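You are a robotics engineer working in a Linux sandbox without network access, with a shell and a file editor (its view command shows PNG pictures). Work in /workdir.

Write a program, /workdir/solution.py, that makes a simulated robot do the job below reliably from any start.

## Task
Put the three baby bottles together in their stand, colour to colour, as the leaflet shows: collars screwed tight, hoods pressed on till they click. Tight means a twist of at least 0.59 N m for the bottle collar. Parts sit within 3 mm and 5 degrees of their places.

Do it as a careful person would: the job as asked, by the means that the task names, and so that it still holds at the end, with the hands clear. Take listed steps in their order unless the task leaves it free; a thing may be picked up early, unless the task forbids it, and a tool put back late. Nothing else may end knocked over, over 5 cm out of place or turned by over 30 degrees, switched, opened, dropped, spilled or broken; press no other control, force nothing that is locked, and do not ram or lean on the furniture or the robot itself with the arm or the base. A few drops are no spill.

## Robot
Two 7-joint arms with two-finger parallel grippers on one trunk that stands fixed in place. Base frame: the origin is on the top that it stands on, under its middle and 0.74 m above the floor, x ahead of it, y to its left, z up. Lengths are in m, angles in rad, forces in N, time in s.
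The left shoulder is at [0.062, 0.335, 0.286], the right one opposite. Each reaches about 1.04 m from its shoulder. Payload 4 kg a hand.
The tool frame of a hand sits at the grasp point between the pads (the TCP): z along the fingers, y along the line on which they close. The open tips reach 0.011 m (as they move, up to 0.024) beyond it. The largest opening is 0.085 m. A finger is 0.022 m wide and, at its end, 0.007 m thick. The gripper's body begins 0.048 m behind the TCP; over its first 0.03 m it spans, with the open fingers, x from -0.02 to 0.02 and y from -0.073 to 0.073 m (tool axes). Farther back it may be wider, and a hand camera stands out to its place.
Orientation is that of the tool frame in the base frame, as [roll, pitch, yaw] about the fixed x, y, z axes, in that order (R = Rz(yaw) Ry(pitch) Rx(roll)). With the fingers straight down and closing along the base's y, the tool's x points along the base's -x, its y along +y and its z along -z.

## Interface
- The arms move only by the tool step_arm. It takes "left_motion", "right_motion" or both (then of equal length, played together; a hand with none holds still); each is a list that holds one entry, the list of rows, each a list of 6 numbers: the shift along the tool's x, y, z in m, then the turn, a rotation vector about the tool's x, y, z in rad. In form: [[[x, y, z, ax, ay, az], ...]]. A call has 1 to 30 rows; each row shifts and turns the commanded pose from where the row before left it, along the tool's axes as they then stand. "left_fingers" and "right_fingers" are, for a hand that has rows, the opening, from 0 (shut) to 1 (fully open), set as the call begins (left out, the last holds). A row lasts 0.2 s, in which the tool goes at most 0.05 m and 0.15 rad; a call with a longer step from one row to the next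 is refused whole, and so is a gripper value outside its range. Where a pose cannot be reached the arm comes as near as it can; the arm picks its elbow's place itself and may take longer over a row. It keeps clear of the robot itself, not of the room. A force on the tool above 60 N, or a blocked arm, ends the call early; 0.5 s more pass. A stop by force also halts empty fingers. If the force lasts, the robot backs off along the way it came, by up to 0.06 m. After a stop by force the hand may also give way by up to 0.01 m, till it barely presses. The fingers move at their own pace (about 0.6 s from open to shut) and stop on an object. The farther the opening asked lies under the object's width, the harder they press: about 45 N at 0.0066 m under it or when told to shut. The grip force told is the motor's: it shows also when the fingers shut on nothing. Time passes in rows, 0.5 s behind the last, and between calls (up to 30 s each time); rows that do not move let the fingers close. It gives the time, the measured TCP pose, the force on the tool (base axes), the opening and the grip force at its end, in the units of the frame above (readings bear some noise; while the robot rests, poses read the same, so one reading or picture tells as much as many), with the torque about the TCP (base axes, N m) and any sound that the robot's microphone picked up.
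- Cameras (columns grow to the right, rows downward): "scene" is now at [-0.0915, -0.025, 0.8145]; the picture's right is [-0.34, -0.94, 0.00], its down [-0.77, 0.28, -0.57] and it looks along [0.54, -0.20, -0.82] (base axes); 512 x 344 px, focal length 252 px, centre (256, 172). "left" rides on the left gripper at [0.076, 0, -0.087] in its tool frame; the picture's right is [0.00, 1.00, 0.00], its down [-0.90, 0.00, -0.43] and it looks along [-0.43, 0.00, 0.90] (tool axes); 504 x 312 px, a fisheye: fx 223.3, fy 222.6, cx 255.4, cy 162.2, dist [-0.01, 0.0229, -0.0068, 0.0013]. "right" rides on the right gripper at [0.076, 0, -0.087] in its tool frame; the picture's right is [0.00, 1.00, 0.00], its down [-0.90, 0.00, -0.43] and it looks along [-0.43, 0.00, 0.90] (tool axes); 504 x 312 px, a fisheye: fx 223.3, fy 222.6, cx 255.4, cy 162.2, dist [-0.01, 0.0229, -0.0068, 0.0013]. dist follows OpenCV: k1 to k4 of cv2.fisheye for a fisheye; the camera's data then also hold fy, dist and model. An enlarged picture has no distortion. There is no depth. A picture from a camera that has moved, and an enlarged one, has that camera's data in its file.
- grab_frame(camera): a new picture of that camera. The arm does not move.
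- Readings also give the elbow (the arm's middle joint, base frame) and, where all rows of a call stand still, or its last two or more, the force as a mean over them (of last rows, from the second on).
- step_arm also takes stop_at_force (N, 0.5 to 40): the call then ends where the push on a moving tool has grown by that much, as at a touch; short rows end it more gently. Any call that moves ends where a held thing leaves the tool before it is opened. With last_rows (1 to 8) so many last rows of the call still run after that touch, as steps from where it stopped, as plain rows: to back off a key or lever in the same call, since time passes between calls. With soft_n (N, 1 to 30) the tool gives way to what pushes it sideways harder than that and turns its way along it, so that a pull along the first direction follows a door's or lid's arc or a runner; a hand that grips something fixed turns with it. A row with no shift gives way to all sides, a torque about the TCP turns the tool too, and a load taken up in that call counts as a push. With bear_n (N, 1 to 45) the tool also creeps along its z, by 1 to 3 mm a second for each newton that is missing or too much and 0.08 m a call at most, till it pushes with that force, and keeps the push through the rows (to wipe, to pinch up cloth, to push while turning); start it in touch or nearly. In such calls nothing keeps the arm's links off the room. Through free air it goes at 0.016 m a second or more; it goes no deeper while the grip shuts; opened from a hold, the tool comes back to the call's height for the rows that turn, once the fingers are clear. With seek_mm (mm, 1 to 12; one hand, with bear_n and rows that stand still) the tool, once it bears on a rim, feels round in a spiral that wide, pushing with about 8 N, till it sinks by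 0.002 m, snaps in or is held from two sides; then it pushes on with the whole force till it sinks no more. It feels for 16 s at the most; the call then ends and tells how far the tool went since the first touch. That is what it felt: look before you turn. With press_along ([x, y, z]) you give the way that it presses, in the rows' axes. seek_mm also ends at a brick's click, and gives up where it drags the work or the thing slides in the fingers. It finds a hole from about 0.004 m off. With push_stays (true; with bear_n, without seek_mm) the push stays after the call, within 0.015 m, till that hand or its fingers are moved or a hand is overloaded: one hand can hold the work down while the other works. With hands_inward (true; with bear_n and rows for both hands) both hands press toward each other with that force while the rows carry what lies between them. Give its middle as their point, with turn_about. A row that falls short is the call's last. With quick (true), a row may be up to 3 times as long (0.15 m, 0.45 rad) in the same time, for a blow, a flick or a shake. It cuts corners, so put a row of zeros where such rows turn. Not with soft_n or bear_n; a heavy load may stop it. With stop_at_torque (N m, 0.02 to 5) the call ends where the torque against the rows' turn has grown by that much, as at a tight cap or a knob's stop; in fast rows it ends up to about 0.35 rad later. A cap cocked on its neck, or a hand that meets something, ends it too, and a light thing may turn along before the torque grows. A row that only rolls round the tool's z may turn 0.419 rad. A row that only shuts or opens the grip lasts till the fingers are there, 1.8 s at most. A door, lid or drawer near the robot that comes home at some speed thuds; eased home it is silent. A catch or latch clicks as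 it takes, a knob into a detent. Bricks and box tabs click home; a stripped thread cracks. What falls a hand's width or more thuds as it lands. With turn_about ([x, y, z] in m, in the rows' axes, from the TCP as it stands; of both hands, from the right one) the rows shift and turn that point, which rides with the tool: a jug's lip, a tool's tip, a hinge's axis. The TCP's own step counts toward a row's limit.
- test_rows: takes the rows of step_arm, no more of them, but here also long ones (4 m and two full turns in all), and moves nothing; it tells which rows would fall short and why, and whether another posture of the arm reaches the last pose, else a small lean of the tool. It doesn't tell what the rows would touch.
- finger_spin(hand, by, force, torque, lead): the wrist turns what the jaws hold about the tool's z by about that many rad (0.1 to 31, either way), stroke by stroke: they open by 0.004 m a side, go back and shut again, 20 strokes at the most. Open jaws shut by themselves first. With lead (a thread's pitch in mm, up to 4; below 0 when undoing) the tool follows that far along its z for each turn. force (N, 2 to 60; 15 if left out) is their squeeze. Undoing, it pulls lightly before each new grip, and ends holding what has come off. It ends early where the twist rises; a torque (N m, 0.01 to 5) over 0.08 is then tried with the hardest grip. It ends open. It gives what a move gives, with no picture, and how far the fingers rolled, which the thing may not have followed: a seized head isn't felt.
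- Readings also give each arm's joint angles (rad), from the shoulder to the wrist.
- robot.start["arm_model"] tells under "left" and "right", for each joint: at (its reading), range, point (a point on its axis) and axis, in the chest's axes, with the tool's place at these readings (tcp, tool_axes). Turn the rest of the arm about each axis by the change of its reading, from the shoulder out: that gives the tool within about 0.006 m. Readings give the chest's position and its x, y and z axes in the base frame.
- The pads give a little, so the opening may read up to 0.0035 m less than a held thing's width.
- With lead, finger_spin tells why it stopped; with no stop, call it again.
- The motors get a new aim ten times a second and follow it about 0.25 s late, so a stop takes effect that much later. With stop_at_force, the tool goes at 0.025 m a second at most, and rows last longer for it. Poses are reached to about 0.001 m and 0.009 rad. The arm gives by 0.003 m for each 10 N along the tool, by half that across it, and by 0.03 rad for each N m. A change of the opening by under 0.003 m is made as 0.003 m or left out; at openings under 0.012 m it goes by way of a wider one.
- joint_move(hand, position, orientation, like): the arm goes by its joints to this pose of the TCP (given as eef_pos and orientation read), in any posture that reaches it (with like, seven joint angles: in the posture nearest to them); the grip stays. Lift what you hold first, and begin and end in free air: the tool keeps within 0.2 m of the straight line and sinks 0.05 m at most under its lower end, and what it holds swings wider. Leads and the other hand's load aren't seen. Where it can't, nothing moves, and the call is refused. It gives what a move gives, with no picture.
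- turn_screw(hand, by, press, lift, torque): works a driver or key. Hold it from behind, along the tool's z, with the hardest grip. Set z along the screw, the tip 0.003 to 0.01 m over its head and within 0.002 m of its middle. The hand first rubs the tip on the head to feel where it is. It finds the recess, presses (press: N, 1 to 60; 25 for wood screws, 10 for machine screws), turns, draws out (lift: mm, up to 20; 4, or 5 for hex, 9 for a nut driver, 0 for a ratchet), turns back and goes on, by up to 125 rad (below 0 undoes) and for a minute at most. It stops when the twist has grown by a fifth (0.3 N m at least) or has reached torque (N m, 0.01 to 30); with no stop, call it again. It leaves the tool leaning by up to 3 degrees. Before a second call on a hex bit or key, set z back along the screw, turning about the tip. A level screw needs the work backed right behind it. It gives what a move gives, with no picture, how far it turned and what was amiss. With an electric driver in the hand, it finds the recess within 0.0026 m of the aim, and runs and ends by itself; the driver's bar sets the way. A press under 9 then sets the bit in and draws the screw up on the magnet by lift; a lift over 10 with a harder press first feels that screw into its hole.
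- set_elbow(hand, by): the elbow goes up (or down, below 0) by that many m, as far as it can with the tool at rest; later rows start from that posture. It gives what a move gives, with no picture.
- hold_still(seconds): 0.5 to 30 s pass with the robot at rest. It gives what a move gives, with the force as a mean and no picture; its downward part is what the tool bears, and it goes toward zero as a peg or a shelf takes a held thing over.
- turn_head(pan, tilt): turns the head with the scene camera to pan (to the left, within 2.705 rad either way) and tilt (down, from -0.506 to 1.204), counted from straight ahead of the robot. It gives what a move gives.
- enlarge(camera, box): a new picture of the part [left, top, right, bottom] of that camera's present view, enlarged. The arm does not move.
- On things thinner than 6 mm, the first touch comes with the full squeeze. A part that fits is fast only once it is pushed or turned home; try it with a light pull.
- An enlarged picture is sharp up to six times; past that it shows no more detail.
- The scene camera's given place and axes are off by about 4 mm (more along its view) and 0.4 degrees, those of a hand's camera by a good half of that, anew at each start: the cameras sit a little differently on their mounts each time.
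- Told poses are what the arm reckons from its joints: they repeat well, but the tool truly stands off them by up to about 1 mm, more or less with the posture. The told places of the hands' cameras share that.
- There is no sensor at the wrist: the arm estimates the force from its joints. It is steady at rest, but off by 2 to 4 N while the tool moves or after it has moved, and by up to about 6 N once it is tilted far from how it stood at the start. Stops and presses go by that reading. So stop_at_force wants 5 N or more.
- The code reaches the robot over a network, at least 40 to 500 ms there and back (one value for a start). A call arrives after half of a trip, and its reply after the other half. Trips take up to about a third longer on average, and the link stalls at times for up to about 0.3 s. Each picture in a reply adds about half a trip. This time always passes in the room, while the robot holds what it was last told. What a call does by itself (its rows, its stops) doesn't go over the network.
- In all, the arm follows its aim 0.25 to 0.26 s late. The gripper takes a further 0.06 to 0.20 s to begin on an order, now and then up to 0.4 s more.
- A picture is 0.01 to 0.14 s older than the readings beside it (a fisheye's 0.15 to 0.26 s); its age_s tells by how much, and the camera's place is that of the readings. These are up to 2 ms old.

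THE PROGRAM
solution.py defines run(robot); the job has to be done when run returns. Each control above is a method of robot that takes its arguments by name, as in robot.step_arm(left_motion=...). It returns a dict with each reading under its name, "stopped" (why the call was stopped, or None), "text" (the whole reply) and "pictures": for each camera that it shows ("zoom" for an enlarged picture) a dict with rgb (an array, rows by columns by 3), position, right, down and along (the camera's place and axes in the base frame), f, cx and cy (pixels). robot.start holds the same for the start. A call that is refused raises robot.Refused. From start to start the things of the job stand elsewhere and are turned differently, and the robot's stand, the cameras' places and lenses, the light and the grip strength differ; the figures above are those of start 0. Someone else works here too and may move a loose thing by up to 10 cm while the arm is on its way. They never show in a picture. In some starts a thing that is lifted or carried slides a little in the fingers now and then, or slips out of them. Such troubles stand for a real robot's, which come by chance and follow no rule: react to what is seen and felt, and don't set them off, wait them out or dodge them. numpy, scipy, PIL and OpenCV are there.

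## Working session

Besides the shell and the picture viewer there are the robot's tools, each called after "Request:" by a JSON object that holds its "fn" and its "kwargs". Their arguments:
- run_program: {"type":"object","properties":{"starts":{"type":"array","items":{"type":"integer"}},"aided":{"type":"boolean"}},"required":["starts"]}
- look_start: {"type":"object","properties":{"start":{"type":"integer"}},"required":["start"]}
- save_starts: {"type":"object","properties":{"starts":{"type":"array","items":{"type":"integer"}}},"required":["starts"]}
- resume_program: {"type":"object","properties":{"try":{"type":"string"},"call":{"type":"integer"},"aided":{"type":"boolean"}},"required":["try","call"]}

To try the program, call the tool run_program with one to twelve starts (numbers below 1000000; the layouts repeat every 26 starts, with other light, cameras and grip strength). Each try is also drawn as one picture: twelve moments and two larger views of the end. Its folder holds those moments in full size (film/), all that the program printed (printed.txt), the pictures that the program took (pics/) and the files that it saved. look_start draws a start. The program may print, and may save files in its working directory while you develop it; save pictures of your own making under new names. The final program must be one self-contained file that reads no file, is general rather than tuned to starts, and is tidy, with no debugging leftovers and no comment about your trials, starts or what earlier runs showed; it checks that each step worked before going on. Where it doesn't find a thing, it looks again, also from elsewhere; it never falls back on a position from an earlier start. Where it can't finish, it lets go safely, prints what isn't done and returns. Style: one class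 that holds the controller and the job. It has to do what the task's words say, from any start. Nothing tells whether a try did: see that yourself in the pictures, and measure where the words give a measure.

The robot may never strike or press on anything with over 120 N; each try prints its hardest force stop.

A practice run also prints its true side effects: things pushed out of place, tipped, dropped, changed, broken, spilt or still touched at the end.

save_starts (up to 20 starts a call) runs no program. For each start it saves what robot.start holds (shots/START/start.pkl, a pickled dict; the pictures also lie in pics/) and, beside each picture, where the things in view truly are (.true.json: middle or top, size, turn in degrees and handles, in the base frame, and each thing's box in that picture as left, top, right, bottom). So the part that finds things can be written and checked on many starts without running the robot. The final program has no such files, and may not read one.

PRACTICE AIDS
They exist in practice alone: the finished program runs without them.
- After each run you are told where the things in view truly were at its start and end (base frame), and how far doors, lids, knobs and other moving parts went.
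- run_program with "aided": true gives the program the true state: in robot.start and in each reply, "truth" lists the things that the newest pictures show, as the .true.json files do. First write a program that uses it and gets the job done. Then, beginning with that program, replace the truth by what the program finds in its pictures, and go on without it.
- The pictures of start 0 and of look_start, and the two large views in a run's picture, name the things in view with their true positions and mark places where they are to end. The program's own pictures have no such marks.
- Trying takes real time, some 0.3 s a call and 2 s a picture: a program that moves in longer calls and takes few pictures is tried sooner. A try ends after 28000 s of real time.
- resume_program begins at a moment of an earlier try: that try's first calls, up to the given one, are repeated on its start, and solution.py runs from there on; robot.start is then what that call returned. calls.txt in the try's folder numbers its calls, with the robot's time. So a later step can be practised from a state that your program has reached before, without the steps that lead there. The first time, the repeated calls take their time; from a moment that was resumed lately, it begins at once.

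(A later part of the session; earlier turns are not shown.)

```bash
cd /workdir; sed -n 420,980p job.py
```

```text
def find_leaflet(view, near):
    """The pose and score of the printed sheet of the leaflet's size that stands out best around a place."""
    grey = cv2.GaussianBlur(np.log(view['rgb'].min(-1).astype(np.float32) + 15), (0, 0), .7)
    paper = cv2.morphologyEx(grey, cv2.MORPH_CLOSE, np.ones((3, 3)))
    strokes = cv2.dilate(cv2.morphologyEx(grey, cv2.MORPH_BLACKHAT, np.ones((7, 7))), np.ones((5, 5)))
    ink = cv2.blur(np.clip((strokes - .08) / .15, 0, 1), (5, 5))
    line = np.linspace(.05, .95, 10)
    face = [g.ravel() for g in np.meshgrid(line, line[::2] + .05)]

    def border(poses, gap):
        a, b = gap / SHEET[0], gap / np.hypot(*SHEET[1:])
        return sheet_points(poses, np.r_[line, line, 0 * line - a, 0 * line + 1 + a],
                            np.r_[0 * line - b, 0 * line + 1 + b, line, line])

    def score(poses, gap):
        (inner, a), (outer, b) = sample(view, paper, border(poses, -gap)), sample(view, paper, border(poses, gap))
        edge = (np.clip(inner - outer, -.1, .3) / .3 * a * b).mean(1)
        printed = sample(view, ink, sheet_points(poses, *face))[0].mean(1)
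        return edge + printed - .5 * sample(view, ink, border(poses, .04))[0].mean(1)

    poses = grid(np.arange(-.66, .67, .03), np.arange(-.66, .67, .03), np.arange(-np.pi, np.pi, .15))
    poses = poses[poses[:, 1] * np.cos(poses[:, 2]) > poses[:, 0] * np.sin(poses[:, 2])] + [*near[:2], 0]
    for gap, keep, step in ((.02, 30, .012), (.012, 8, .005), (.006, 3, .002)):
        poses = poses[np.argsort(-score(poses, gap))[:keep]]
        poses = (poses[:, None] + grid(*[np.arange(-2, 3)] * 3) * [step, step, 4 * step]).reshape(-1, 3)
    scores = score(poses, .005)
    return poses[scores.argmax()], scores.max()


# ---------------------------------------------------------------- the robot at work

class BottleAssembler:
    def __init__(self, robot):
        self.robot = robot
        self.troubles = (RuntimeError, ValueError, robot.Refused)
        self.now = dict(robot.start)
        self.chest = np.array(self.now['chest position'])
        self.models = self.now['arm_model']
        self.shoulders = {h: self.chest + self.models[h]['point'][1] for h in HANDS}
        self.homes = {h: self.bearing(h, self.pose(h)[0]) for h in HANDS}
        self.lenses = {h: self.mounted(h, self.now['pictures'][h]) for h in HANDS}
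        self.first_pan = self.now['head pan, tilt'][0]
        self.mount_errors = {}
        self.hand = None          # the arm that is out; the other is parked
        self.held = None          # the part in that hand, in the tool frame
        self.unparked = list(HANDS)
        self.seen = []            # sightings of loose parts and rings
        self.phantoms = []        # sightings that a close look did not bear out
        self.fallen = set()       # (kind, colour) of the parts that may not stand upright
        self.places = []          # spots on the table where parts have stood
        self.holes = {}           # colour: the middle of its ring
        self.centres = {}         # colour: the foot of the topmost thing at its hole, as last seen
        self.fitted = {c: [] for c in COLOURS}
        self.unsure = set()       # the colours whose topmost part is still to be checked
        self.turned = dict.fromkeys(COLOURS, 0.)  # how far each collar has been screwed
        self.fast = set()         # (kind, colour) of the collars that are tight and the hoods that have clicked
        self.setbacks = 0         # since the last step that worked
        self.dice = np.random.default_rng(0)
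        self.sounds = ''
        self.leaflet = None
        self.open_air = [self.pose(h)[0][:2] + .1 * CIRCLE for h in HANDS]
        self.open_air += [self.shoulders[h][:2] + .1 * CIRCLE for h in HANDS]

    # ------------------------------------------------------------ readings

    def call(self, name, **arguments):
        reply = getattr(self.robot, name)(**arguments)
        self.now.update(reply)
        self.sounds += str(reply.get('heard') or '')
        return reply

    def pose(self, hand=None):
        hand = hand or self.hand
        return np.array(self.now[hand + '_eef_pos']), Rotation.from_euler('xyz', self.now[hand + '_orientation']).as_matrix()

    def stance(self):
        """The working hand's TCP, yaw and tilt."""
        point, axes = self.pose()
        return point, np.arctan2(axes[0, 1], -axes[1, 1]), np.arctan2(axes[2, 0], -axes[2, 2])

    def opening(self):
        return self.now[self.hand + '_gripper_width']

    def gripping(self):
        return self.now[self.hand + '_finger_force'] > 4 and self.opening() > .005

    def force(self):
        return np.array(self.now[self.hand + '_wrist_force'])

    def bearing(self, hand, point):
        offset = point - self.shoulders[hand]
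        return np.arctan2(offset[..., 1], offset[..., 0])

    def mounted(self, hand, view):
        """A hand camera's data in the tool frame."""
        point, axes = self.pose(hand)
        return {**view, 'position': (view['position'] - point) @ axes,
                **{k: view[k] @ axes for k in ('right', 'down', 'along')}}

    # ------------------------------------------------------------ what stands where

    def stack(self, colour):
        """The parts fitted in one hole, from the bottom up."""
        feet = {**RESTS, 'collar': max(RESTS['collar'] - THREAD * self.turned[colour], SEATS['collar'])}
        return [solid(kind, colour, [*self.holes[colour][:2], (SEATS if (kind, colour) in self.fast else feet)[kind]])
                for kind in self.fitted[colour]]

    def pile(self, colour):
        """What can be seen at a hole, the topmost thing last."""
        things = [solid('ring', colour, self.holes[colour])] + self.stack(colour)
        if things[-1].kind == 'collar':
            things[-2] = solid('dome', colour, things[-2].foot)
        return things

    def seat(self, kind, colour):
        return solid(kind, colour, [*self.holes[colour][:2], SEATS[kind]])

    def stand(self):
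        """The stand's middle and its long axis."""
        rings = np.array(list(self.holes.values()))
        return rings.mean(0), unit(rings[-1] - rings[0])

    def from_stand(self, points):
        middle, line = self.stand()
        along, across = (points - middle) @ line, (points - middle) @ np.cross(line, UP)
        return outside(abs(along) - STAND[0] / 2, abs(across) - STAND[1] / 2, points[..., 2] - STAND[2])

    def wanted(self):
        """(kind, colour) of each part that is neither fitted nor held."""
        wanted = [(kind, 'amber' if kind == 'teat' else c) for c in COLOURS for kind in KINDS if kind not in self.fitted[c]]
        if self.held:
            wanted.remove((self.held.kind, self.held.colour))
        return wanted

    def loose(self):
        """The best sighting of each wanted part."""
        middle = self.stand()[0] if self.holes else None

        def trust(thing):
            remote = 0 if middle is None else max(0, np.linalg.norm(thing.foot - middle) - .65)
            return thing.score - remote - .15 * sum(apart(thing, t) < .025 and thing.kind == t.kind for t in self.phantoms)

        wanted, parts = self.wanted(), []
        for thing in sorted((t for t in self.seen if (t.kind, t.colour) in wanted), key=trust, reverse=True):
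            if (thing.kind, thing.colour) in wanted and trust(thing) > .48 and all(apart(thing, p) > .03 for p in parts):
                wanted.remove((thing.kind, thing.colour))
                parts.append(thing)
        return parts

    def all_found(self):
        return bool(self.holes) and len(self.loose()) == len(self.wanted())

    def forget(self, part):
        self.seen = [t for t in self.seen if apart(t, part) > .03]

    def remember(self, part):
        self.forget(part)
        part.score = CERTAIN
        self.seen.append(part)

    def find_stand(self):
        """Sets the holes from the best three rings that lie in a row."""
        best = 0
        for rings in product(*([t for t in self.seen if t.kind == 'ring' and t.colour == c] for c in COLOURS)):
            feet = np.array([t.foot for t in rings])
            feet -= feet.mean(0)
            line = np.linalg.svd(feet)[2][0]
            places = np.argsort(np.argsort(feet @ line)) - 1
            score = sum(t.score for t in rings)
            if abs(feet - PITCH * places[:, None] * line).max() < .008 and score > best:
                best = score
                self.holes = {rings[i].colour: rings[i].foot for i in np.argsort(places)}

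    def follow_stand(self, view):
        """Moves the holes if a picture shows their colours clearly better somewhere near than where they were."""
        marks = {'ring': (.0305, 0), 'bottle': (.023, .05), 'collar': (.02, .009), 'hood': (.016, .025)}
        middle, line = self.stand()
        moves = grid(np.arange(-.12, .121, .006), np.arange(-.12, .121, .006), np.arange(-.6, .61, .06))
        lines, scores, holes = level(np.arctan2(line[1], line[0]) + moves[:, 2]), 0, {}
        for colour, hole in self.holes.items():
            holes[colour] = middle + moves * [1, 1, 0] + lines * ((hole - middle) @ line)
            points = np.vstack([circles([marks[t.kind]], t.foot - hole, UP)[0, ::3]
                                for t in self.pile(colour) if t.colour == colour])
            if self.fitted[colour]:
                points = points[points[:, :2] @ (view['position'] - hole)[:2] > 0]
            scores += sample(view, tint(view, colour), holes[colour][:, None] + points)[0].mean(1)
        if scores.max() > 1.3 * scores[(abs(moves) < [.013, .013, .07]).all(1)].max() + .1:
            self.holes, self.centres = {c: holes[c][scores.argmax()] for c in holes}, {}

    def free_spots(self, part):
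        """Spots on the table that have room for a part and the hand."""
        spots = np.array([(a + b) / 2 for a, b in combinations_with_replacement(self.places, 2)])
        leaving = part if part.foot[2] < .06 else None
        room = np.min([self.distance(hand, spots + .01 * UP, leaving) for hand in HANDS], axis=0)
        chosen = []
        for i in np.argsort(.1 * np.linalg.norm(spots - self.stand()[0], axis=1) - np.minimum(room, .11)):
            if room[i] > .04 and all(np.linalg.norm(spots[i] - spot) > .06 for spot in chosen):
                chosen.append(spots[i])
        return chosen[:10]

    # ------------------------------------------------------------ reach and clearance

    def leeway(self, hand, point, yaw, tilt, opening, skip=None, carrying=False):
        """For tool poses: how far they lie within the arm's reach, and how far hand and arm keep from all else."""
        axes, shoulder = frames(yaw, tilt), self.shoulders[hand]
        wrist = point - HAND * axes[..., 2]
        span = np.linalg.norm(wrist - shoulder, axis=-1)
        line = unit(wrist - shoulder)
        foot = np.clip((UPPER_ARM ** 2 - FOREARM ** 2 + span ** 2) / (2 * span), 0, UPPER_ARM)[..., None]
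        elbow = shoulder + foot * line + np.sqrt(UPPER_ARM ** 2 - foot ** 2) * unit(UP - line * line[..., 2:])
        forearm = unit(wrist - elbow)
        outward = level(self.bearing(hand, wrist))
        straight = (forearm * axes[..., 2]).sum(-1)
        side = forearm - straight[..., None] * axes[..., 2]
        roll = wrap(yaw - self.bearing(hand, point))
        last = roll + wrap(np.arctan2(*[((side + .25 * outward) * axes[..., i]).sum(-1) for i in (1, 0)]) - roll)
        reach = np.min([UPPER_ARM + FOREARM - .008 - span, span - .255, .2 * (1.98 - np.arccos(np.clip(straight, -1, 1))),
                        .2 * (2.85 - abs(last)), .2 * ((side * outward).sum(-1) + .05),
                        np.linalg.norm((wrist - shoulder)[..., :2], axis=-1) - .12,
                        .2 * (2.7 - abs(self.bearing(hand, point)))], axis=0)

        balls = hand_balls(opening)
        if carrying and self.held:
            radius = COLUMNS[self.held.kind][0][0]
            heights = (.6 * radius, max(height(self.held.kind) - radius, .6 * radius))
            balls = np.vstack([[(*(self.held.foot + z * self.held.axis), radius) for z in heights], balls])
        centres = point[..., None, :] + balls[:, :3] @ np.swapaxes(axes, -1, -2)
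        own = np.minimum(to_segment(centres, shoulder * [1, 1, 0], shoulder) - .062,
                         to_segment(centres, shoulder, elbow[..., None, :]) - .058) - balls[:, 3]
        links = [wrist + (elbow - wrist) * s for s in (.25, .5, .75, 1)]
        links += [elbow + (shoulder - elbow) * s for s in (.25, .5)]
        centres = np.concatenate([centres, np.stack(links, -2)], -2)
        radii = np.r_[balls[:, 3], [.052] * len(links)]
        gaps = self.distance(hand, centres, skip) - radii
        above = centres[..., 2] - radii + np.where(radii < .015, .05, -.004)
        return reach, np.minimum(np.minimum(gaps, above).min(-1), own.min(-1))

    def distance(self, hand, points, skip=None):
        """The distance from points to the nearest thing, less a margin for how well its place is known."""
        other = self.shoulders[HANDS[hand == 'left']]
        gaps = [to_segment(points, a, b) - r for a, b, r in (
            (other * [1, 1, 0], other + .75 * UP, .07),
            (np.array([.01, 0, .02]), np.array([-.07, 0, .06]), .055),
            (np.array([0, 0, .08]), np.array([-.16, 0, .85]), .038))]
        things = self.loose() + [t for c in self.holes for t in self.stack(c)]
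        covers = [column for t in things if skip is None or apart(t, skip) > .025 for column in columns(t)]
        if covers:
            x, y, r, top = np.array(covers).T
            beside = np.hypot(points[..., :1] - x, points[..., 1:2] - y) - r
            gaps.append(outside(beside, points[..., 2:] - top).min(-1) - .002)
        if self.holes:
            gaps.append(self.from_stand(points) - .003)
        air = self.open_air + [spot[:2] + .13 * CIRCLE for spot in self.places + [t.foot for t in things]]
        air += [hole[:2] + .15 * CIRCLE for hole in self.holes.values()]
        if self.leaflet is not None:
            x, y, yaw = self.leaflet
            u, v, z = (points - [x, y, 0]) @ level(yaw), (points - [x, y, 0]) @ level(yaw + np.pi / 2), points[..., 2]
            face = (z * SHEET[1] - v * SHEET[2]) / np.hypot(*SHEET[1:])
            gaps.append(outside(abs(u) - SHEET[0] / 2, np.max([face, v - .195, z - SHEET[2]], axis=0)) - .015)
            air.append(sheet_points(self.leaflet, np.array([0, 1.]), np.array([1.4, 1.4]))[:, :2])
        # Walls can only be outside the hull of places that are known to be free.
        walls = ConvexHull(np.concatenate(air)).equations
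        gaps.append(.04 - (points[..., :2] @ walls[:, :2].T + walls[:, 2]).max(-1))
        return np.min(gaps, axis=0)

    def effort(self, hand, part, opening, rise, tilts=TILTS):
        """The yaws that suit a part, and for each tilt and yaw how awkward it is to hold and lift it.

        After setbacks the costs are shuffled a little, so that other ways get tried."""
< truncated lines 271-302 >
...LTS[:, None]

        def turning(lean, goal):
            """For each tilt to take a part with and each to put it down with: the cost of missing the lean aimed at."""
            miss = abs(wrap(np.subtract.outer(turns, lean - goal))) / SETTLING[part.kind][bool(goal)]
            return np.where(miss < 1, 4 * miss, np.inf)

        stood = [resting(part.kind, part.colour, spot) for spot in self.free_spots(part)]
        onward = [self.plan(p, seat).cost for p in stood]
        plans = [Thing(cost=np.inf)]
        for hand in HANDS:
            takes, take = self.effort(hand, part, opening, .07, WIDE_TILTS)
            take[take > CRAMPED] = np.inf
            leans = np.arctan2(level(takes) @ part.axis, part.axis[2])
            for there, last in zip(stood, onward) if take.min() < np.inf else ():
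                gives, give = self.effort(hand, there, opening, .08, WIDE_TILTS)
                for lean in [0] if upright(part) else [0, LYING[part.kind], -LYING[part.kind]]:
                    second = 4 + (give + (turning(lean, 0) + give.min(1)).min(1)[:, None]).min(0) if lean else 0
                    costs = take[:, None] + turning(leans, lean) + (give + second).min(1)[:, None]
                    a, b, yaw = np.unravel_index(costs.argmin(), costs.shape)
                    plans.append(Thing(cost=costs.min() + last + self.switch_cost(hand), hand=hand, grip=part.grip,
                                       spare=.012, take=takes[yaw], tilt=WIDE_TILTS[a],
                                       place=(there.foot, gives[(give + second)[b].argmin()], WIDE_TILTS[b])))
        return min(plans, key=lambda p: p.cost)

    def plan_rescue(self, part):
        """The easiest way to lift a part out of a tight place with a narrow grip, and to put it on a free spot as it is."""
        plans, spots = [Thing(cost=np.inf)], self.free_spots(part)
        for hand in HANDS:
            places = [(spot, *self.effort(hand, resting(part.kind, part.colour, spot), .07, .08, WIDE_TILTS))
                      for spot in spots]
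            for grip in narrow_grips(part):
                gripped = solid(part.kind, part.colour, part.foot, part.axis, grip)
                takes, take = self.effort(hand, gripped, grip.around, .12, WIDE_TILTS)
                for rank, (spot, gives, give) in enumerate(places):
                    costs = take + give.min(1)[:, None] + .3 * rank + 1.5 * grip.turn + 300 * abs(grip.shift)
                    a, yaw = np.unravel_index(costs.argmin(), costs.shape)
                    plans.append(Thing(cost=costs.min() + self.switch_cost(hand), hand=hand, grip=grip, spare=0.,
                                       take=takes[yaw], tilt=WIDE_TILTS[a],
                                       place=(spot, gives[give[a].argmin()], WIDE_TILTS[a])))
        return min(plans, key=lambda p: p.cost)

    def plan_strokes(self, colour):
        """The easiest arm and tilt to screw a collar with, and the yaws between which it can turn."""
        plans = []
        for hand in HANDS:
            yaws, efforts = self.effort(hand, self.seat('collar', colour), .058, .05)
            for tilt, costs in zip(TILTS, efforts):
                for low, high in product(range(len(yaws)), repeat=2):
                    if 4 <= high - low <= 28:
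                        cost = costs[low:high + 1].max() + 3 / (yaws[high] - yaws[low]) + self.switch_cost(hand)
                        plans.append((cost, hand, tilt, yaws[high], yaws[low]))
        cost, hand, tilt, first, last = min(plans)
        return Thing(cost=cost, hand=hand, tilt=tilt, first=first, last=last)

    # ------------------------------------------------------------ moving

    def play(self, rows, opening=None, **options):
        """Plays rows with the working hand; tells why they ended early, if they did."""
        if opening is not None:
            options[self.hand + '_fingers'] = min(float(opening) / .085, 1.)
        for i in range(0, len(rows), 30):
            reply = self.call('step_arm', **{self.hand + '_motion': [np.array(rows[i:i + 30], float).tolist()]}, **options)
            if reply['stopped']:
                return reply['stopped']
        return None

    def rows_through(self, poses, step=.045):
        (point, axes), rows = self.pose(), []
        for goal, goal_axes in poses:
            shift, turn = goal - point, Rotation.from_matrix(axes.T @ goal_axes).as_rotvec()
            count = int(max(np.linalg.norm(shift) / step, np.linalg.norm(turn) / .145)) + 1
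            for _ in range(count):
                rows.append([*(shift @ axes / count), *(turn / count)])
                axes = axes @ turned(turn / count)
            point = goal
        return rows

    def glide(self, point, axes=None, opening=None, via=(), within=.003, step=.045, **options):
        """Moves through free air, then corrects until the TCP is that near the point."""
        axes = self.pose()[1] if axes is None else axes
        for _ in range(4):
            stopped = self.play(self.rows_through([*via, (point, axes)], step) + [STILL] * 2, opening, **options)
            if stopped:
                raise RuntimeError(f'a move was stopped: {stopped}')
            here, turn = self.pose()
            miss = np.linalg.norm(here - point) + .05 * Rotation.from_matrix(turn.T @ axes).magnitude()
            if miss < within or miss > .04:
                break
            via, opening = (), None
        if miss > max(2 * within, .004):
            raise RuntimeError(f'the arm fell {miss * 1000:.0f} mm short')

    def route(self, point, yaw, tilt, opening):
        """The poses on the way to a pose, along the shortest of a family of arcs around the shoulder that keeps clear."""
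        hand, shoulder = self.hand, self.shoulders[self.hand]
        start, goal = (np.array([np.linalg.norm((p - shoulder)[:2]), self.bearing(hand, p), p[2],
                                 wrap(a - self.bearing(hand, p)), b]) for p, a, b in (self.stance(), (point, yaw, tilt)))
        share = np.linspace(0, 1, 31)
        paths = []
        for lift, swing, rising in product((0, .04, .08, .14, .22), (0, .06, -.06, .14, -.14), (0, .2)):
            across = np.clip((share - rising) / (1 - 2 * rising), 0, 1)
            path = start + (goal - start) * across[:, None]
            path[:, 0] += swing * np.sin(np.pi * across)
            top = max(start[2], goal[2]) + lift
            path[:, 2] = (np.interp(share, [0, rising, 1 - rising, 1], [start[2], top, top, goal[2]]) if rising
                          else path[:, 2] + lift * np.sin(np.pi * share) ** .5)
            paths.append(path)

        def unfold(path):
            r, bearing, z, roll, lean = np.moveaxis(path, -1, 0)
            return shoulder * [1, 1, 0] + level(bearing) * r[..., None] + UP * z[..., None], bearing + roll, lean

        points, yaws, tilts = unfold(np.array(paths))
        reach, gap = self.leeway(hand, points, yaws, tilts, max(opening or 0, self.opening()), carrying=True)
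        beats = np.maximum(np.linalg.norm(np.diff(points, axis=1), axis=-1) / .04,
                           np.hypot(np.diff(yaws), np.diff(tilts)) / .13)
        harm = sum(np.maximum(np.minimum(m[:, [0, -1]].min(1) - .002, floor) - m.min(1), 0)
                   for m, floor in ((gap, .008), (reach, 0)))
        cost = beats.sum(1) + 8 * (beats * np.maximum(1 - gap[:, 1:] / .035, 0) ** 2).sum(1) + 1e4 * harm
        best = cost.argmin()
        if harm[best] > .012:
            return None
        clock = np.r_[0, np.cumsum(beats[best] + 1e-6)]
        ticks = np.linspace(0, clock[-1], int(clock[-1]) + 2)[1:-1]
        points, yaws, tilts = unfold(np.stack([np.interp(ticks, clock, column) for column in paths[best].T], -1))
        return list(zip(points, frames(yaws, tilts)))

    def travel(self, point, yaw, tilt, opening=None, within=.004):
        """Goes to a pose without touching anything, if need be by way of the ready pose."""
        way = self.route(point, yaw, tilt, opening)
        if way is None and self.go_ready():
            way = self.route(point, yaw, tilt, opening)
        if way is None:
            raise RuntimeError('there is no clear way for the arm')
        self.glide(point, frames(yaw, tilt), opening, way, within)

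    def go_ready(self):
        point, yaw = self.posture(self.hand, READY)[0], self.homes[self.hand]
        way = self.route(point, yaw, 0., None)
        if way is not None:
            self.glide(point, frames(yaw, 0.), via=way, within=np.inf)
        return way is not None

    def posture(self, hand, angles):
        """The TCP, the tool axes and all joint angles of a posture that faces the way the arm first did."""
        model = self.models[hand]
        angles = [self.homes[hand] * model['axis'][0][2], *angles]
        point, axes = np.array(model['tcp']), np.array(model['tool_axes']).T
        for i in reversed(range(7)):
            turn = turned(unit(np.array(model['axis'][i])) * (angles[i] - model['at'][i]))
            point, axes = model['point'][i] + turn @ (point - model['point'][i]), turn @ axes
        return point + self.chest, axes, angles

    def fold(self, hand, angles):
        point, axes, angles = self.posture(hand, angles)
        self.call('joint_move', hand=hand, position=point.tolist(), like=[float(a) for a in angles],
                  orientation=Rotation.from_matrix(axes).as_euler('xyz').tolist())

    def park(self):
        if self.hand:
            if not self.go_ready():
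                self.rise(max(.38 - self.pose()[0][2], .01))
                self.fold(self.hand, READY)
            self.fold(self.hand, PARKED)
            self.hand = None

    def bring_out(self, hand):
        if hand != self.hand:
            self.park()
            self.fold(hand, READY)
            self.hand = hand

    def rise(self, by):
        self.glide(self.pose()[0] + by * UP, within=np.inf)

    def lower(self, by):
        """Goes straight down until something is touched, by that much at most."""
        point, axes = self.pose()
        return self.play(self.rows_through([(point - by * UP, axes)], .01) + [STILL], stop_at_force=7)

    def bear(self, force, count, shift=0 * UP, turn=0 * UP, about=None, **options):
        """Presses down while that many rows share a shift and a turn about a point, given in base axes."""
        point, axes = self.pose()
        rows = [[*(shift @ turned(turn * i / count) @ axes / count), *(turn @ axes / count)] for i in range(count)]
        if about is not None:
            options['turn_about'] = ((about - point) @ axes).tolist()
        return self.play(rows, bear_n=force, press_along=(-UP @ axes).tolist(), **options)

    def ease(self):
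        self.bear(5, 4)

    # ------------------------------------------------------------ looking

    def camera_at(self, point, axes):
        lens = self.lenses[self.hand]
        return {**lens, 'position': point + axes @ lens['position'],
                **{k: axes @ lens[k] for k in ('right', 'down', 'along')}}

    def picture(self, box):
        """An enlarged picture of the working hand's camera, with the camera's true place."""
        view = dict(self.call('enlarge', camera=self.hand, box=[int(v) for v in box])['pictures']['zoom'])
        shift, turn = np.split(self.mount_errors.get(self.hand, np.zeros(6)), 2)
        point, axes = self.pose()
        camera = self.camera_at(point, axes)
        view.update({k: turned(axes @ turn) @ camera[k] for k in ('right', 'down', 'along')})
        view['position'] = camera['position'] + axes @ shift
        return view

    def close_up(self, things, margin):
        camera = self.camera_at(*self.pose())
        pixels = np.concatenate([project(camera, rims(t)).reshape(-1, 2) for t in things])
        margin *= camera['f'] / np.linalg.norm(things[-1].foot - camera['position'])
        limits = np.array(camera['rgb'].shape[1::-1])
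        return self.picture([*np.clip(pixels.min(0) - margin, 0, limits - 40), *np.clip(pixels.max(0) + margin, 40, limits)])

    def in_hand(self, point, axes):
        return solid(self.held.kind, self.held.colour, point + axes @ self.held.foot, axes @ self.held.axis)

    def hiding(self, target, point, axes, opening, held=True):
        """Blocks that cover, from a hand pose, whatever may hide the target or be taken for it."""
        blocks = [point + block @ axes.T for block in finger_blocks(opening)]
        eye = self.camera_at(point, axes)['position']
        others = [self.in_hand(point, axes)] if self.held and held else []
        for thing in self.loose() + [t for c in self.holes for t in self.stack(c) + [solid('ring', c, self.holes[c])]]:
            in_front = np.linalg.norm(middle_of(thing) - eye) < np.linalg.norm(target.foot - eye)
            itself = held and apart(thing, target) < .03
            if not itself and (thing.colour == target.colour or in_front and thing.kind != 'ring'):
                others.append(thing)
        for thing in others:
            outline = [(r + .003, z + .003 * np.sign(z - .005)) for r, z in OUTLINES[thing.kind]]
            blocks.append(circles(outline, thing.foot, thing.axis))
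        return blocks

    def viewpoint(self, things, hover, yaw, tilt, opening):
        """The place near the hover point from which the hand's camera sees the topmost of these things best."""
        top, axes = things[-1], frames(yaw, tilt)
        forward = (0, .02, -.02, .04, -.04, .065, -.065, .09, -.09, .12, -.12)
        shifts = np.array(list(product(forward, (0, .06, -.06), (0, .03, .07, .11))))
        points = hover + shifts @ np.array([level(yaw), level(yaw + np.pi / 2), UP])
        yaws, tilts = np.full(len(points), yaw), np.full(len(points), tilt)
        reach, gap = self.leeway(self.hand, points, yaws, tilts, opening, carrying=True)
        costs = 6 * np.linalg.norm(shifts, axis=1) + 100 * np.maximum(.012 - gap, 0) + 300 * np.maximum(.002 - reach, 0)
        best = (np.inf, hover)
        for cost, point in sorted(zip(costs, points), key=lambda pair: pair[0]):
            if cost >= best[0]:
                break
            camera = self.camera_at(point, axes)
            sight = unit(middle_of(top) - camera['position'])
            drawn = silhouette(np.zeros(camera['rgb'].shape[:2], np.uint8), lambda p: project(camera, p),
                               camera['position'], [top], top.colour)
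            free = np.pad(np.ones(np.array(drawn.shape) - 60, np.uint8), 30)
            for block in self.hiding(top, point, axes, opening):
                paint(free, project(camera, block), 0)
            cost += 4 * (1 - (drawn * free).sum() / (drawn.sum() + 1))
            cost += 2 * max(np.arccos(min(sight @ camera['along'], 1)) - .35, 0)
            if top.kind == 'bottle':
                cost += 8 * max(.45 - np.arccos(min(abs(sight @ top.axis), 1)), 0)
                cost += 3 * (1 - sample(camera, free, circles(NECK[:1], top.foot, top.axis))[0].mean())
            if cost < best[0]:
```

```bash
cd /workdir; sed -n 980,1540p job.py
```

```text
            if cost < best[0]:
                best = (cost, point)
        return best[1]

    def locate(self, things):
        """Looks closely at a part, or at a ring with what stands in it, and fits where they stand."""
        top = things[-1]
        loose = len(things) == 1 and top.kind != 'ring'
        margin = .05 if loose and (top.kind, top.colour) in self.fallen else .022
        view = self.close_up([t for t in things if t.colour == top.colour], margin)
        hidden = self.hiding(top, *self.pose(), self.opening())
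        with_ring = len(things) > 1 and things[0].colour == top.colour

        def model(x):
            return [solid(t.kind, t.colour, [*(x[2:] if with_ring and t.kind == 'ring' else x[:2]), t.foot[2]], t.axis)
                    for t in things]

        rough = match(view, top.colour, lambda x: model(np.r_[x, x]), top.foot[:2], hidden, 64, (6., 3., 1.2))
        fits = [match(view, top.colour, model, np.tile(rough.x, 1 + with_ring), hidden, blurs=(2.5, 1.2))]
        if with_ring and top.kind == 'bottle':
            fits[0].things[-1].foot[:2] = fits[0].x[2:]
        if loose and (top.kind, top.colour) in self.fallen:
            middle, fits = middle_of(fits[0].things[0]), []
            for z in (0, STAND[2]):
                spot = np.r_[on_level(view, project(view, middle), middle[2] - rims(top)[..., 2].min() + z)[:2], z]
                if z == 0 or self.from_stand(spot) < .01:
                    fits.append(match(view, top.colour, lambda x: [solid(top.kind, top.colour, [*x, z])], spot[:2], hidden))
                    fits += tipped_fits(view, top.kind, top.colour, spot, hidden, 128)
        for fit in fits:
            fit.eye, fit.sharpness = view['position'], 1.
            if top.kind != 'ring':
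                traced, fit.sharpness = trace(view, fit.things[-1], np.eye(3)[:2], hidden)
                if top.kind in CLEAR and upright(traced) and fit.sharpness > CLEAR[top.kind]:
                    fit.things[-1] = traced
            fit.good = fit.score > .5 and fit.score + fit.sharpness / 2 > .85
        return max(fits, key=lambda f: f.score + f.sharpness / 3 + .01 * (f.things[-1].axis @ top.axis > .9))

    def inspect(self, things, hover, yaw, tilt, opening=None):
        """Goes to see these things from near a hover point, and gives their fit."""
        self.travel(self.viewpoint(things, hover, yaw, tilt, opening or self.opening()), yaw, tilt, opening)
        return self.locate(things)

    def calibrate(self):
        """Finds how the hand's camera truly sits, by viewing one thing with the wrist turned several ways."""
        targets = [[p] for p in self.loose() if p.kind != 'bottle' and (p.kind, p.colour) not in self.fallen]
        targets += [self.pile(c) for c in self.holes if self.fitted[c][-1:] != ['bottle'] and c not in self.unsure]
        choices = []
        for things, tilt in product(targets, (0., .4, -.35)):
            top, poses = things[-1], []
            for (back, rise), roll in product(((-.005, .07), (.06, .09)), np.linspace(-2.2, 2.2, 9)):
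                yaw = self.bearing(self.hand, top.foot) + roll
                poses.append((top.foot + UP * (height(top.kind) + rise) - (back + .1 * tilt) * level(yaw), yaw))
            points, yaws = map(np.array, zip(*poses))
            reach, gap = self.leeway(self.hand, points, yaws, np.full(len(yaws), tilt), .085)
            usable = ((reach > .005) & (gap > .015)).reshape(2, -1)
            worth = usable.sum() - 8 * abs(tilt) + 2 * (top.kind in ('ring', 'collar'))
            worth += 4 * self.setbacks * self.dice.random()
            if usable.any(1).all():
                rounds = [np.flatnonzero(row) + len(row) * i for i, row in enumerate(usable)]
                picks = {i for r in rounds for i in r[np.round(np.linspace(0, len(r) - 1, 3)).astype(int)]}
                choices.append((worth, things, tilt, [poses[i] for i in sorted(picks, key=lambda i: (i % 9, i))]))
        if not choices:
            raise RuntimeError('there is nothing in reach to check the camera on')
        _, things, tilt, poses = max(choices, key=lambda c: c[0])
        system, sides = [np.c_[np.diag([.1] * 3 + [.05] * 3), np.zeros((6, 2))]], [np.zeros(6)]
        for point, yaw in poses:
            self.travel(point, yaw, tilt, .085)
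            fit = self.locate(things)
            if not fit.good:
                self.lost(things[-1])
            things, axes = fit.things, self.pose()[1]
            if fit.shown > .8:
                sight = middle_of(things[-1]) - fit.eye
                onto_level = np.c_[np.eye(2), -sight[:2] / sight[2]] @ axes
                system.append(np.c_[onto_level, onto_level @ np.cross(np.eye(3), sight @ axes).T, -np.eye(2)])
                sides.append(-things[-1].foot[:2])
        system, sides = np.vstack(system), np.concatenate(sides)
        errors = np.linalg.lstsq(system, sides, rcond=None)[0]
        if len(sides) < 12 or abs(system @ errors - sides)[6:].max() > .001 + .0003 * self.setbacks:
            raise RuntimeError('the views for checking the camera disagree')
        self.mount_errors[self.hand] = errors[:6]

    def gauge(self):
        """Follows how far the held part has slid between the pads since it was first seen there."""
        if self.held.kind == 'bottle':
            return
        point, axes = self.pose()
        was = self.in_hand(point, axes)

        def slid(x):
            return [solid(was.kind, was.colour, was.foot + x * was.axis, was.axis)]

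        hidden = self.hiding(was, point, axes, self.opening(), held=False)
        fit = match(self.close_up([was], .014), was.colour, slid, [0], hidden)
        if fit.score > .6:
            if self.held.seen_at is None:
                self.held.seen_at = fit.x[0]
            self.held.foot += (fit.x[0] - self.held.seen_at) * self.held.axis

    def survey(self, pan):
        """Looks over the table with the scene camera."""
        self.park()
        self.call('turn_head', pan=float(np.clip(pan, -2.7, 2.7)), tilt=1.05)
        whole = self.call('grab_frame', camera='scene')['pictures']['scene']
        size = np.tile(whole['rgb'].shape[1::-1], 2)
        boxes = [(size * [x, y, x + .4, y + .4]).astype(int).tolist() for x, y in product((0, .3, .6), repeat=2)]
        views = [dict(self.call('enlarge', camera='scene', box=box)['pictures']['zoom']) for box in boxes]
        if self.leaflet is None:
            sure = [t for view in views for t in sightings(view, self.wanted()) if t.kind in ('collar', 'hood', 'ring')]
            spots = self.places or [t.foot for t in sorted(sure, key=lambda t: -t.score)[:12]]
            if spots:
                pose, score = find_leaflet(whole, np.median(spots, axis=0))
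                self.leaflet = pose if score > .7 else None
        if self.holes and self.setbacks:
            self.follow_stand(whole)
        for view in views:
            self.note(view)

    def note(self, view, hidden=()):
        """Keeps what a picture shows of loose parts."""
        hidden = list(hidden) + [rims(t) for c in self.holes for t in self.stack(c)]
        if self.leaflet is not None:
            hidden += [sheet_points(self.leaflet, np.array([a, a + .25] * 2), np.array([0, 0, 1, 1.]))
                       for a in np.arange(4) / 4]
        self.seen += sightings(view, self.wanted(), self.fallen, hidden)
        if not self.holes:
            self.find_stand()

    def look_from(self, hand, bearing, far, tilt):
        """Looks over the table with a hand's camera, if the arm can get there."""
        point = self.shoulders[hand] * [1, 1, 0] + far * level(bearing) + .42 * UP
        reach, gap = self.leeway(hand, point, np.array(bearing), np.array(tilt), .085)
        if reach > 0 and gap > .01:
            self.bring_out(hand)
            way = self.route(point, bearing, tilt, .085)
            if way is not None:
                self.glide(point, frames(bearing, tilt), .085, way, within=np.inf)
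                point, axes = self.pose()
                size = np.tile(self.lenses[hand]['rgb'].shape[1::-1], 2)
                for x, y in product((.1, .45), (0, .33)):
                    view = self.picture(size * [x, y, x + .45, y + .5])
                    self.note(view, [point + block @ axes.T for block in finger_blocks(self.opening())])

    def looks(self):
        """Looks over the table from one place after another."""
        self.survey(self.first_pan)
        for side in (.8, -.8):
            if self.leaflet is None and not self.places:
                self.survey(self.first_pan + side)
        yield
        known = [t.foot for t in self.loose()] + list(self.holes.values())
        middle = np.median(known, axis=0) if known else np.zeros(3)
        for hand in sorted(HANDS, key=lambda h: np.linalg.norm(self.shoulders[h] - middle)):
            for side, (far, tilt) in product((0, .7, -.7), ((.33, .05), (.45, .5))):
                bearing = self.bearing(hand, middle) + side + .2 * self.setbacks * self.dice.normal()
                yield self.look_from(hand, bearing, far, tilt)
        for side in (.8, -.8):
            yield self.survey(self.first_pan + side)

    def search(self):
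        """Finds the stand and the loose parts anew."""
        self.seen = []
        if self.setbacks > 2 and not any(self.fitted.values()):
            self.holes = {}
        for _ in self.looks():
            if self.all_found():
                break
            if self.setbacks:
                found = [(p.kind, p.colour) for p in self.loose()]
                self.fallen |= {key for key in self.wanted() if found.count(key) < self.wanted().count(key)}
        if not self.holes:
            raise RuntimeError('the stand is not to be seen')
        self.places = self.places or [p.foot for p in self.loose() if upright(p)] + [self.stand()[0] * [1, 1, 0]]

    def lost(self, thing):
        self.phantoms.append(thing)
        if self.setbacks:
            self.fallen.add((thing.kind, thing.colour))
        raise RuntimeError(f'the {thing.colour} {thing.kind} is not where it had been seen')

    # ------------------------------------------------------------ handling parts

    def confirm(self, part, yaw, tilt):
        """Looks closely at a loose part, and gives it as it truly stands or lies, if that is about as expected."""
        hover = grip_point(part, yaw, tilt) + UP * (.09 if part.kind == 'bottle' else .07)
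        fit = self.inspect([part], hover, yaw, tilt, GRIPS[part.kind].around)
        found = fit.things[0]
        if not fit.good or fit.shown < .5 or apart(found, part) > .06:
            self.lost(part)
        self.forget(part)
        self.remember(found)
        return found if np.linalg.norm(middle_of(found) - middle_of(part)) < .02 and found.axis @ part.axis > .97 else None

    def grasp(self, part, yaw, tilt, spare=0.):
        """Shuts the fingers on a part and tells from how high they came; spare allows for errors in place and width."""
        grip, point = part.grip, grip_point(part, yaw, tilt)
        over = rims(part)[..., 2].max() + .012 + spare - (point + frames(yaw, tilt)[:, 2] * tip_reach(grip.width))[2]
        rises = np.r_[0, over + np.arange(0, .13, .02)]
        gaps = self.leeway(self.hand, point + rises[:, None] * UP, yaw + 0 * rises, tilt + 0 * rises, grip.around, part)[1]
        if gaps[0] < -grip.brush - .002:
            raise RuntimeError(f'there is no room for the fingers at the {part.kind}')
        over = rises[1 + np.argmax(gaps[1:] > .002)]
        self.travel(point + over * UP, yaw, tilt, grip.around + spare, within=.002)
        self.glide(point, frames(yaw, tilt), within=.001, stop_at_force=12)
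        self.play([STILL] * 2, grip.shut)
        if not self.gripping() or abs(self.opening() - grip.width) > grip.slack + spare:
            self.play([STILL], grip.around + spare)
            raise RuntimeError(f'the fingers missed the {part.kind}')
        point, axes = self.pose()
        self.held = solid(part.kind, part.colour, (part.foot - point) @ axes, part.axis @ axes)
        self.held.foot[1] = -grip.fallen * self.held.axis[1]
        self.held.place, self.held.seen_at = (middle_of(part) * [1, 1, 0], yaw, tilt), None
        self.forget(part)
        return over

    def held_foot(self):
        if not self.gripping():
            raise RuntimeError(f'the {self.held.kind} has slipped out')
        return self.in_hand(*self.pose()).foot

    def let_go(self):
        self.play([STILL], max(self.opening(), GRIPS[self.held.kind].width) + .012)
        self.held = None

    def set_down(self):
        """Sets the held part down at its place on the table."""
        spot, yaw, tilt = self.held.place
        part = self.in_hand(0 * UP, frames(yaw, tilt))
        self.travel(spot - middle_of(part) * [1, 1, 0] + UP * (.05 - rims(part)[..., 2].min()), yaw, tilt)
        self.lower(.052)
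        self.held_foot()
        self.let_go()
        lean = min((0, LYING[part.kind], np.pi), key=lambda lean: abs(np.arccos(np.clip(part.axis[2], -1, 1)) - lean))
        self.remember(resting(part.kind, part.colour, spot, lean, heading_of(part)))
        self.fallen.add((part.kind, part.colour))
        self.rise(.08)

    def set_aside(self, part, seat):
        """Moves a part that lies, sits askew or is out of one arm's range to where it can be taken the usual way."""
        plan = self.plan_aside(part, seat)
        if plan.cost == np.inf and part.score < CERTAIN:
            self.phantoms.append(part)
            plan = self.plan(*[solid('crown', None, [*middle_of(part)[:2], .16])] * 2)
            self.work_with(plan)
            self.confirm(part, plan.take, plan.tilt)
            self.phantoms.pop()
            return
        if plan.cost == np.inf:
            plan = self.plan_rescue(part)
        if plan.cost == np.inf:
            self.phantoms.append(part)
            raise RuntimeError(f'there is no way to take the {part.kind}')
        self.work_with(plan)
        found = self.confirm(part, plan.take, plan.tilt) if part.foot[2] < .06 else part
        if found:
            found.grip = plan.grip
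            over = self.grasp(found, plan.take + np.cross(part.axis, found.axis)[2], plan.tilt, plan.spare)
            self.held.place = plan.place
            self.rise(max(over, .06))
            self.set_down()

    def align(self, spot):
        """Brings the held part right above a spot."""
        for _ in range(6):
            miss = (spot - self.held_foot()) * [1, 1, 0]
            if np.linalg.norm(miss) < .0005:
                break
            self.play([[*(miss @ self.pose()[1]), 0, 0, 0], STILL, STILL])

    def view_hole(self, colour, hover, yaw, tilt, opening=None):
        """Looks at a hole and gives the fit of what should be there; follows the stand if it has shifted."""
        fit = self.inspect(self.pile(colour), hover, yaw, tilt, opening)
        shift = (fit.things[0].foot - self.holes[colour]) * [1, 1, 0]
        if fit.good and (fit.things[-1].kind != 'teat' or colour not in self.unsure):
            all_off = not self.centres or colour in self.centres and np.linalg.norm(shift) > .008
            for c in self.holes if all_off else [colour]:
                self.holes[c] = self.holes[c] + shift
        return fit

    def aim_at_hole(self, colour, hover, yaw, tilt, opening=None):
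        """Looks at a hole and gives the foot of the topmost thing there."""
        fit = self.view_hole(colour, hover, yaw, tilt, opening)
        if not fit.good:
            self.doubt(colour)
            raise RuntimeError(f'the {colour} place in the stand looks wrong')
        self.centres[colour] = fit.things[-1].foot
        return self.centres[colour].copy()

    def doubt(self, colour):
        self.centres.pop(colour, None)
        if self.fitted[colour]:
            self.unsure.add(colour)

    def review(self, colour, hover, yaw, tilt):
        """Checks that the topmost part at a hole sits in its place; one that doesn't counts as loose again."""
        fit = self.view_hole(colour, hover, yaw, tilt)
        expected, known = self.stack(colour)[-1], self.centres.get(colour)
        expected.foot[:2] = expected.foot[:2] if known is None else known[:2]
        self.unsure.discard(colour)
        miss = apart(fit.things[-1], expected)
        fixed = (expected.kind, colour) in self.fast or expected.kind == 'collar' and self.turned[colour]
        if fixed or fit.good and miss < (.006 if expected.kind == 'hood' else .004) + .003 * (known is None):
            return
        self.fitted[colour].pop()
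        self.fallen.add((expected.kind, expected.colour))
        if fit.score < .58 or miss > .025:
            self.doubt(colour)
            raise RuntimeError(f'the {expected.kind} is not in the {colour} place')
        self.remember(fit.things[-1])

    def put(self, colour, yaw, tilt):
        """Sets the held part in its place at the hole of this colour."""
        kind, axes = self.held.kind, frames(yaw, tilt)
        top, rim, slack = {'bottle': (.045, .034, .015), 'teat': (.118, .115, .003),
                           'collar': (.15, .118, .004), 'hood': (.15, .122, .004)}[kind]
        for attempt in range(6):
            hover = np.r_[self.holes[colour][:2], max(top + .03, .135)] - axes @ self.held.foot
            offset = .0017 * (attempt > 1) * level(yaw + attempt * np.pi / 2)
            spot = self.aim_at_hole(colour, hover, yaw, tilt) * [1, 1, 0] + offset
            self.held_foot()
            self.gauge()
            over = spot - axes @ self.held.foot
            corner = (np.r_[over[:2], self.pose()[0][2]], axes)
            self.glide(over + (top + .012) * UP, axes, via=[corner], within=.002, step=.02)
            self.glide(over + (rim + .007) * UP, axes, step=.02, stop_at_force=12)
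            self.align(spot)
            self.sounds = ''
            self.lower(self.held_foot()[2] - RESTS[kind] + .003)
            if self.held_foot()[2] < RESTS[kind] + slack:
                break
            self.rise(top + .025 - self.held_foot()[2])
        else:
            self.doubt(colour)
            raise RuntimeError(f'the {kind} does not go in')
        if kind == 'hood':
            self.press_home(colour, 26)
        self.let_go()
        self.fitted[colour].append(kind)
        self.unsure.add(colour)
        self.rise(.075)
        self.review(colour, self.pose()[0], yaw, tilt)

    def press_home(self, colour, force):
        self.bear(force, 10)
        self.ease()
        if 'snap' in self.sounds or 'click' in self.sounds:
            self.fast.add(('hood', colour))

    def snap(self, colour):
        """Presses on the top of a hood with the shut fingers until it clicks."""
        crown = solid('crown', colour, self.stack(colour)[-1].foot + height('hood') * UP)
        plan = self.plan(crown, crown)
        self.work_with(plan)
        self.aim_at_hole(colour, grip_point(crown, plan.take, plan.tilt) + .04 * UP, plan.take, plan.tilt, .06)
        crown.foot[:2] = self.centres[colour][:2]
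        point = grip_point(crown, plan.take, plan.tilt)
        self.travel(point + .04 * UP, plan.take, plan.tilt, 0., within=.002)
        self.sounds = ''
        self.lower(.046)
        self.press_home(colour, 45)
        if self.setbacks and -.009 < self.pose()[0][2] - point[2] < -.004:
            self.fast.add(('hood', colour))
        self.rise(.05)
        if ('hood', colour) not in self.fast:
            self.doubt(colour)
            raise RuntimeError('the hood does not click')

    def regrip(self, foot, yaw, tilt):
        """Turns the open fingers around a collar on its bottle to this yaw, and shuts them."""
        here, bearing = self.stance()[1], self.bearing(self.hand, foot)
        yaws = bearing + np.linspace(wrap(here - bearing), wrap(yaw - bearing), 12)[1:]
        poses = [(screw_point(foot, y, tilt), frames(y, tilt)) for y in yaws]
        self.glide(*poses[-1], via=poses[:-1], within=.0015)
        self.play([STILL] * 2, GRIPS['collar'].shut)
        if abs(self.opening() - GRIPS['collar'].width) > .003:
            raise RuntimeError('the fingers missed the collar')

    def run_down(self, colour, foot, plan, most):
        """Turns a collar by that much at most, pressing on it so that the bottle stays still, until it meets its seat."""
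        span, stops = plan.first - plan.last, 0
        while most > 0 and stops < 2:
            self.regrip(foot, plan.first, plan.tilt)
            self.bear(24, 4)
            stopped = self.bear(24, int(span / .14) + 1, turn=-span * UP, about=foot, stop_at_torque=.22)
            if not stopped:
                self.ease()
            self.play([STILL], .058)
            turn = (plan.first - self.stance()[1] + .1) % (2 * np.pi)
            self.turned[colour] += turn
            foot[2] = self.stack(colour)[-1].foot[2]
            stops = 1 + stops * (turn < .7) if stopped and foot[2] < SEATS['collar'] + .002 else 0
            most -= max(turn, .5)

    def tighten(self, foot, plan, press, torque):
        """Leans the bottle until it wedges in its hole, and twists the collar; tells if that bore the torque."""
        middle, line = self.stand()
        way = line if (middle - foot) @ line > 0 else -line
        yaw = min(np.linspace(plan.last + .55, plan.first, 20), key=lambda y: abs(level(y - .2) @ line))
        self.regrip(foot, yaw, plan.tilt)
        collar = (foot - self.pose()[0]) @ self.pose()[1]
        lean, idle, pushed = np.radians(7) * np.cross(UP, way), self.force(), 0.
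        self.bear(press, 4)
        self.bear(press, 6, turn=lean, about=np.r_[foot[:2], .02])
        while not pushed or (idle - self.force()) @ way < .42 * press and pushed < .016:
            self.bear(press, 2, shift=.002 * way)
            pushed += .002
        point, axes = self.pose()
        stopped = self.bear(press, 17, shift=.004 * way, turn=-.5 * turned(lean) @ UP, about=point + axes @ collar,
                            stop_at_torque=torque)
        tight = 'torque' in (stopped or '') and self.pose()[0][2] > point[2] - .003
        if not stopped:
            self.bear(press, 4, shift=-(pushed + .004) * way)
            self.ease()
        self.play([STILL], .056)
        self.glide(screw_point(foot, self.stance()[1], plan.tilt), frames(self.stance()[1], plan.tilt), within=.005)
        return tight

    def screw(self, colour):
        """Screws a collar down until it has borne well over the torque asked for, twice if it can."""
        plan = self.plan_strokes(colour)
        self.work_with(plan)
        hover = screw_point(self.stack(colour)[-1].foot, plan.first, plan.tilt) + .075 * UP
        foot = self.aim_at_hole(colour, hover, plan.first, plan.tilt, .058)
        point = screw_point(foot, plan.first, plan.tilt)
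        self.travel(point + .055 * UP, plan.first, plan.tilt)
        self.glide(point, frames(plan.first, plan.tilt), within=.002, stop_at_force=12)
        proofs = 0
        del self.centres[colour]
        for most, press, torque in ((12, 26, .95), (0, 28, .92), (3, 28, .9), (0, 30, .85), (3, 30, .82), (0, 32, .8)):
            self.run_down(colour, foot, plan, 0 if proofs else most)
            proofs += self.tighten(foot, plan, press, torque)
            if proofs:
                self.fast.add(('collar', colour))
            if proofs == 2:
                break
        self.rise(.075)
        if not proofs:
            raise RuntimeError('the collar did not get tight')

    # ------------------------------------------------------------ the job

    def work_with(self, plan):
        if plan.cost == np.inf:
            raise RuntimeError('no arm can get there')
        self.bring_out(plan.hand)
        if plan.hand not in self.mount_errors:
            self.calibrate()

    def fit_next(self, kind):
        """Fits the part of this kind that is easiest to get at, or makes a difficult one easier."""
        empty = [c for c in COLOURS if kind not in self.fitted[c]]
        choices = [(part, c) for part in self.loose() for c in empty if part.kind == kind and part.colour in (c, 'amber')]
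        if not choices:
            # It may have slipped into its place.
            for colour in empty:
                self.fitted[colour].append(kind)
                self.unsure.add(colour)
            return
        awkward = [(part, c) for part, c in choices
                   if not upright(part) or min(apart(part, self.seat(kind, hole)) for hole in COLOURS) < .03]
        plans = [] if awkward else [(self.plan(part, self.seat(kind, c)), part, c) for part, c in choices]
        plan, part, colour = min(plans or [(Thing(cost=np.inf), *awkward[0])], key=lambda p: p[0].cost)
        if plan.cost == np.inf:
            return self.set_aside(part, self.seat(kind, colour))
        self.work_with(plan)
        part = self.confirm(part, plan.take, plan.tilt)
        if part:
            self.grasp(part, plan.take, plan.tilt)
            self.gauge()
            self.rise(.085 if kind == 'bottle' else .06)
            self.put(colour, plan.give, plan.tilt)

    def advance(self):
        """Does the next step of the leaflet."""
        if self.unsure:
            colour = min(self.unsure)
            top = self.stack(colour)[-1]
            plan = self.plan(top, top)
            self.work_with(plan)
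            return self.review(colour, grip_point(top, plan.take, plan.tilt) + .075 * UP, plan.take, plan.tilt)
        for kind in KINDS:
            for colour in COLOURS:
                if kind in ('collar', 'hood') and kind in self.fitted[colour] and (kind, colour) not in self.fast:
                    return self.screw(colour) if kind == 'collar' else self.snap(colour)
            if any(kind not in parts for parts in self.fitted.values()):
                return self.fit_next(kind)

    def undone(self):
        """What is still to be done, in words."""
        words = []
        for kind, colour in product(KINDS, COLOURS):
            if kind not in self.fitted[colour]:
                words.append(f'the {colour} bottle is not in the stand' if kind == 'bottle' else
                             f'the {colour} bottle has no {kind}')
            elif colour in self.unsure and kind == self.fitted[colour][-1]:
                words.append(f'the {kind} at the {colour} place is not checked')
            elif kind in ('collar', 'hood') and (kind, colour) not in self.fast:
                words.append(f"the {colour} {kind} is not {'tight' if kind == 'collar' else 'clicked on'}")
        return words

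    def clear_away(self):
        """Frees the working hand and parks both arms."""
        if self.held and self.gripping():
            try:
                self.rise(max(.17 - self.held_foot()[2], .01))
                self.set_down()
            except self.troubles:
                if self.held and self.gripping():
                    self.lower(self.held_foot()[2])
        if self.held:
            part, self.held = self.in_hand(*self.pose()), None
            self.fallen.add((part.kind, part.colour))
            for colour, parts in self.fitted.items():
                belongs = part.kind not in parts and part.colour in (colour, 'amber')
                if belongs and apart(part, self.seat(part.kind, colour)) < .035:
                    parts.append(part.kind)
                    self.unsure.add(colour)
        if self.hand:
            if self.gripping():
                self.play([STILL], self.opening() + .012)
            self.rise(max(.23 - self.pose()[0][2], .01))
            self.park()
        for hand in self.unparked:
            self.hand = hand
            self.rise(max(.36 - self.pose()[0][2], .01))
        self.hand = None
        while self.unparked:
            self.fold(self.unparked[0], READY)
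            self.fold(self.unparked[0], PARKED)
            self.unparked.pop(0)

    def run(self):
        patience, lookout = 120, True
        while self.undone() and patience > 0 and self.setbacks < 9:
            try:
                if lookout:
                    self.clear_away()
                    self.search()
                    lookout = False
                left = len(self.undone())
                self.advance()
                if len(self.undone()) < left:
                    self.setbacks = 0
                patience -= 1
            except self.troubles as trouble:
                print(f'Beginning the step anew: {trouble}.')
                self.setbacks, patience, lookout = self.setbacks + 1, patience - 3, True
        try:
            self.clear_away()
        except self.troubles as trouble:
            print(f'The arms could not be parked: {trouble}.')
        print('Not done: ' + '; '.join(self.undone()) + '.' if self.undone() else 'All three bottles are put together.')


def run(robot):
    BottleAssembler(robot).run()
```

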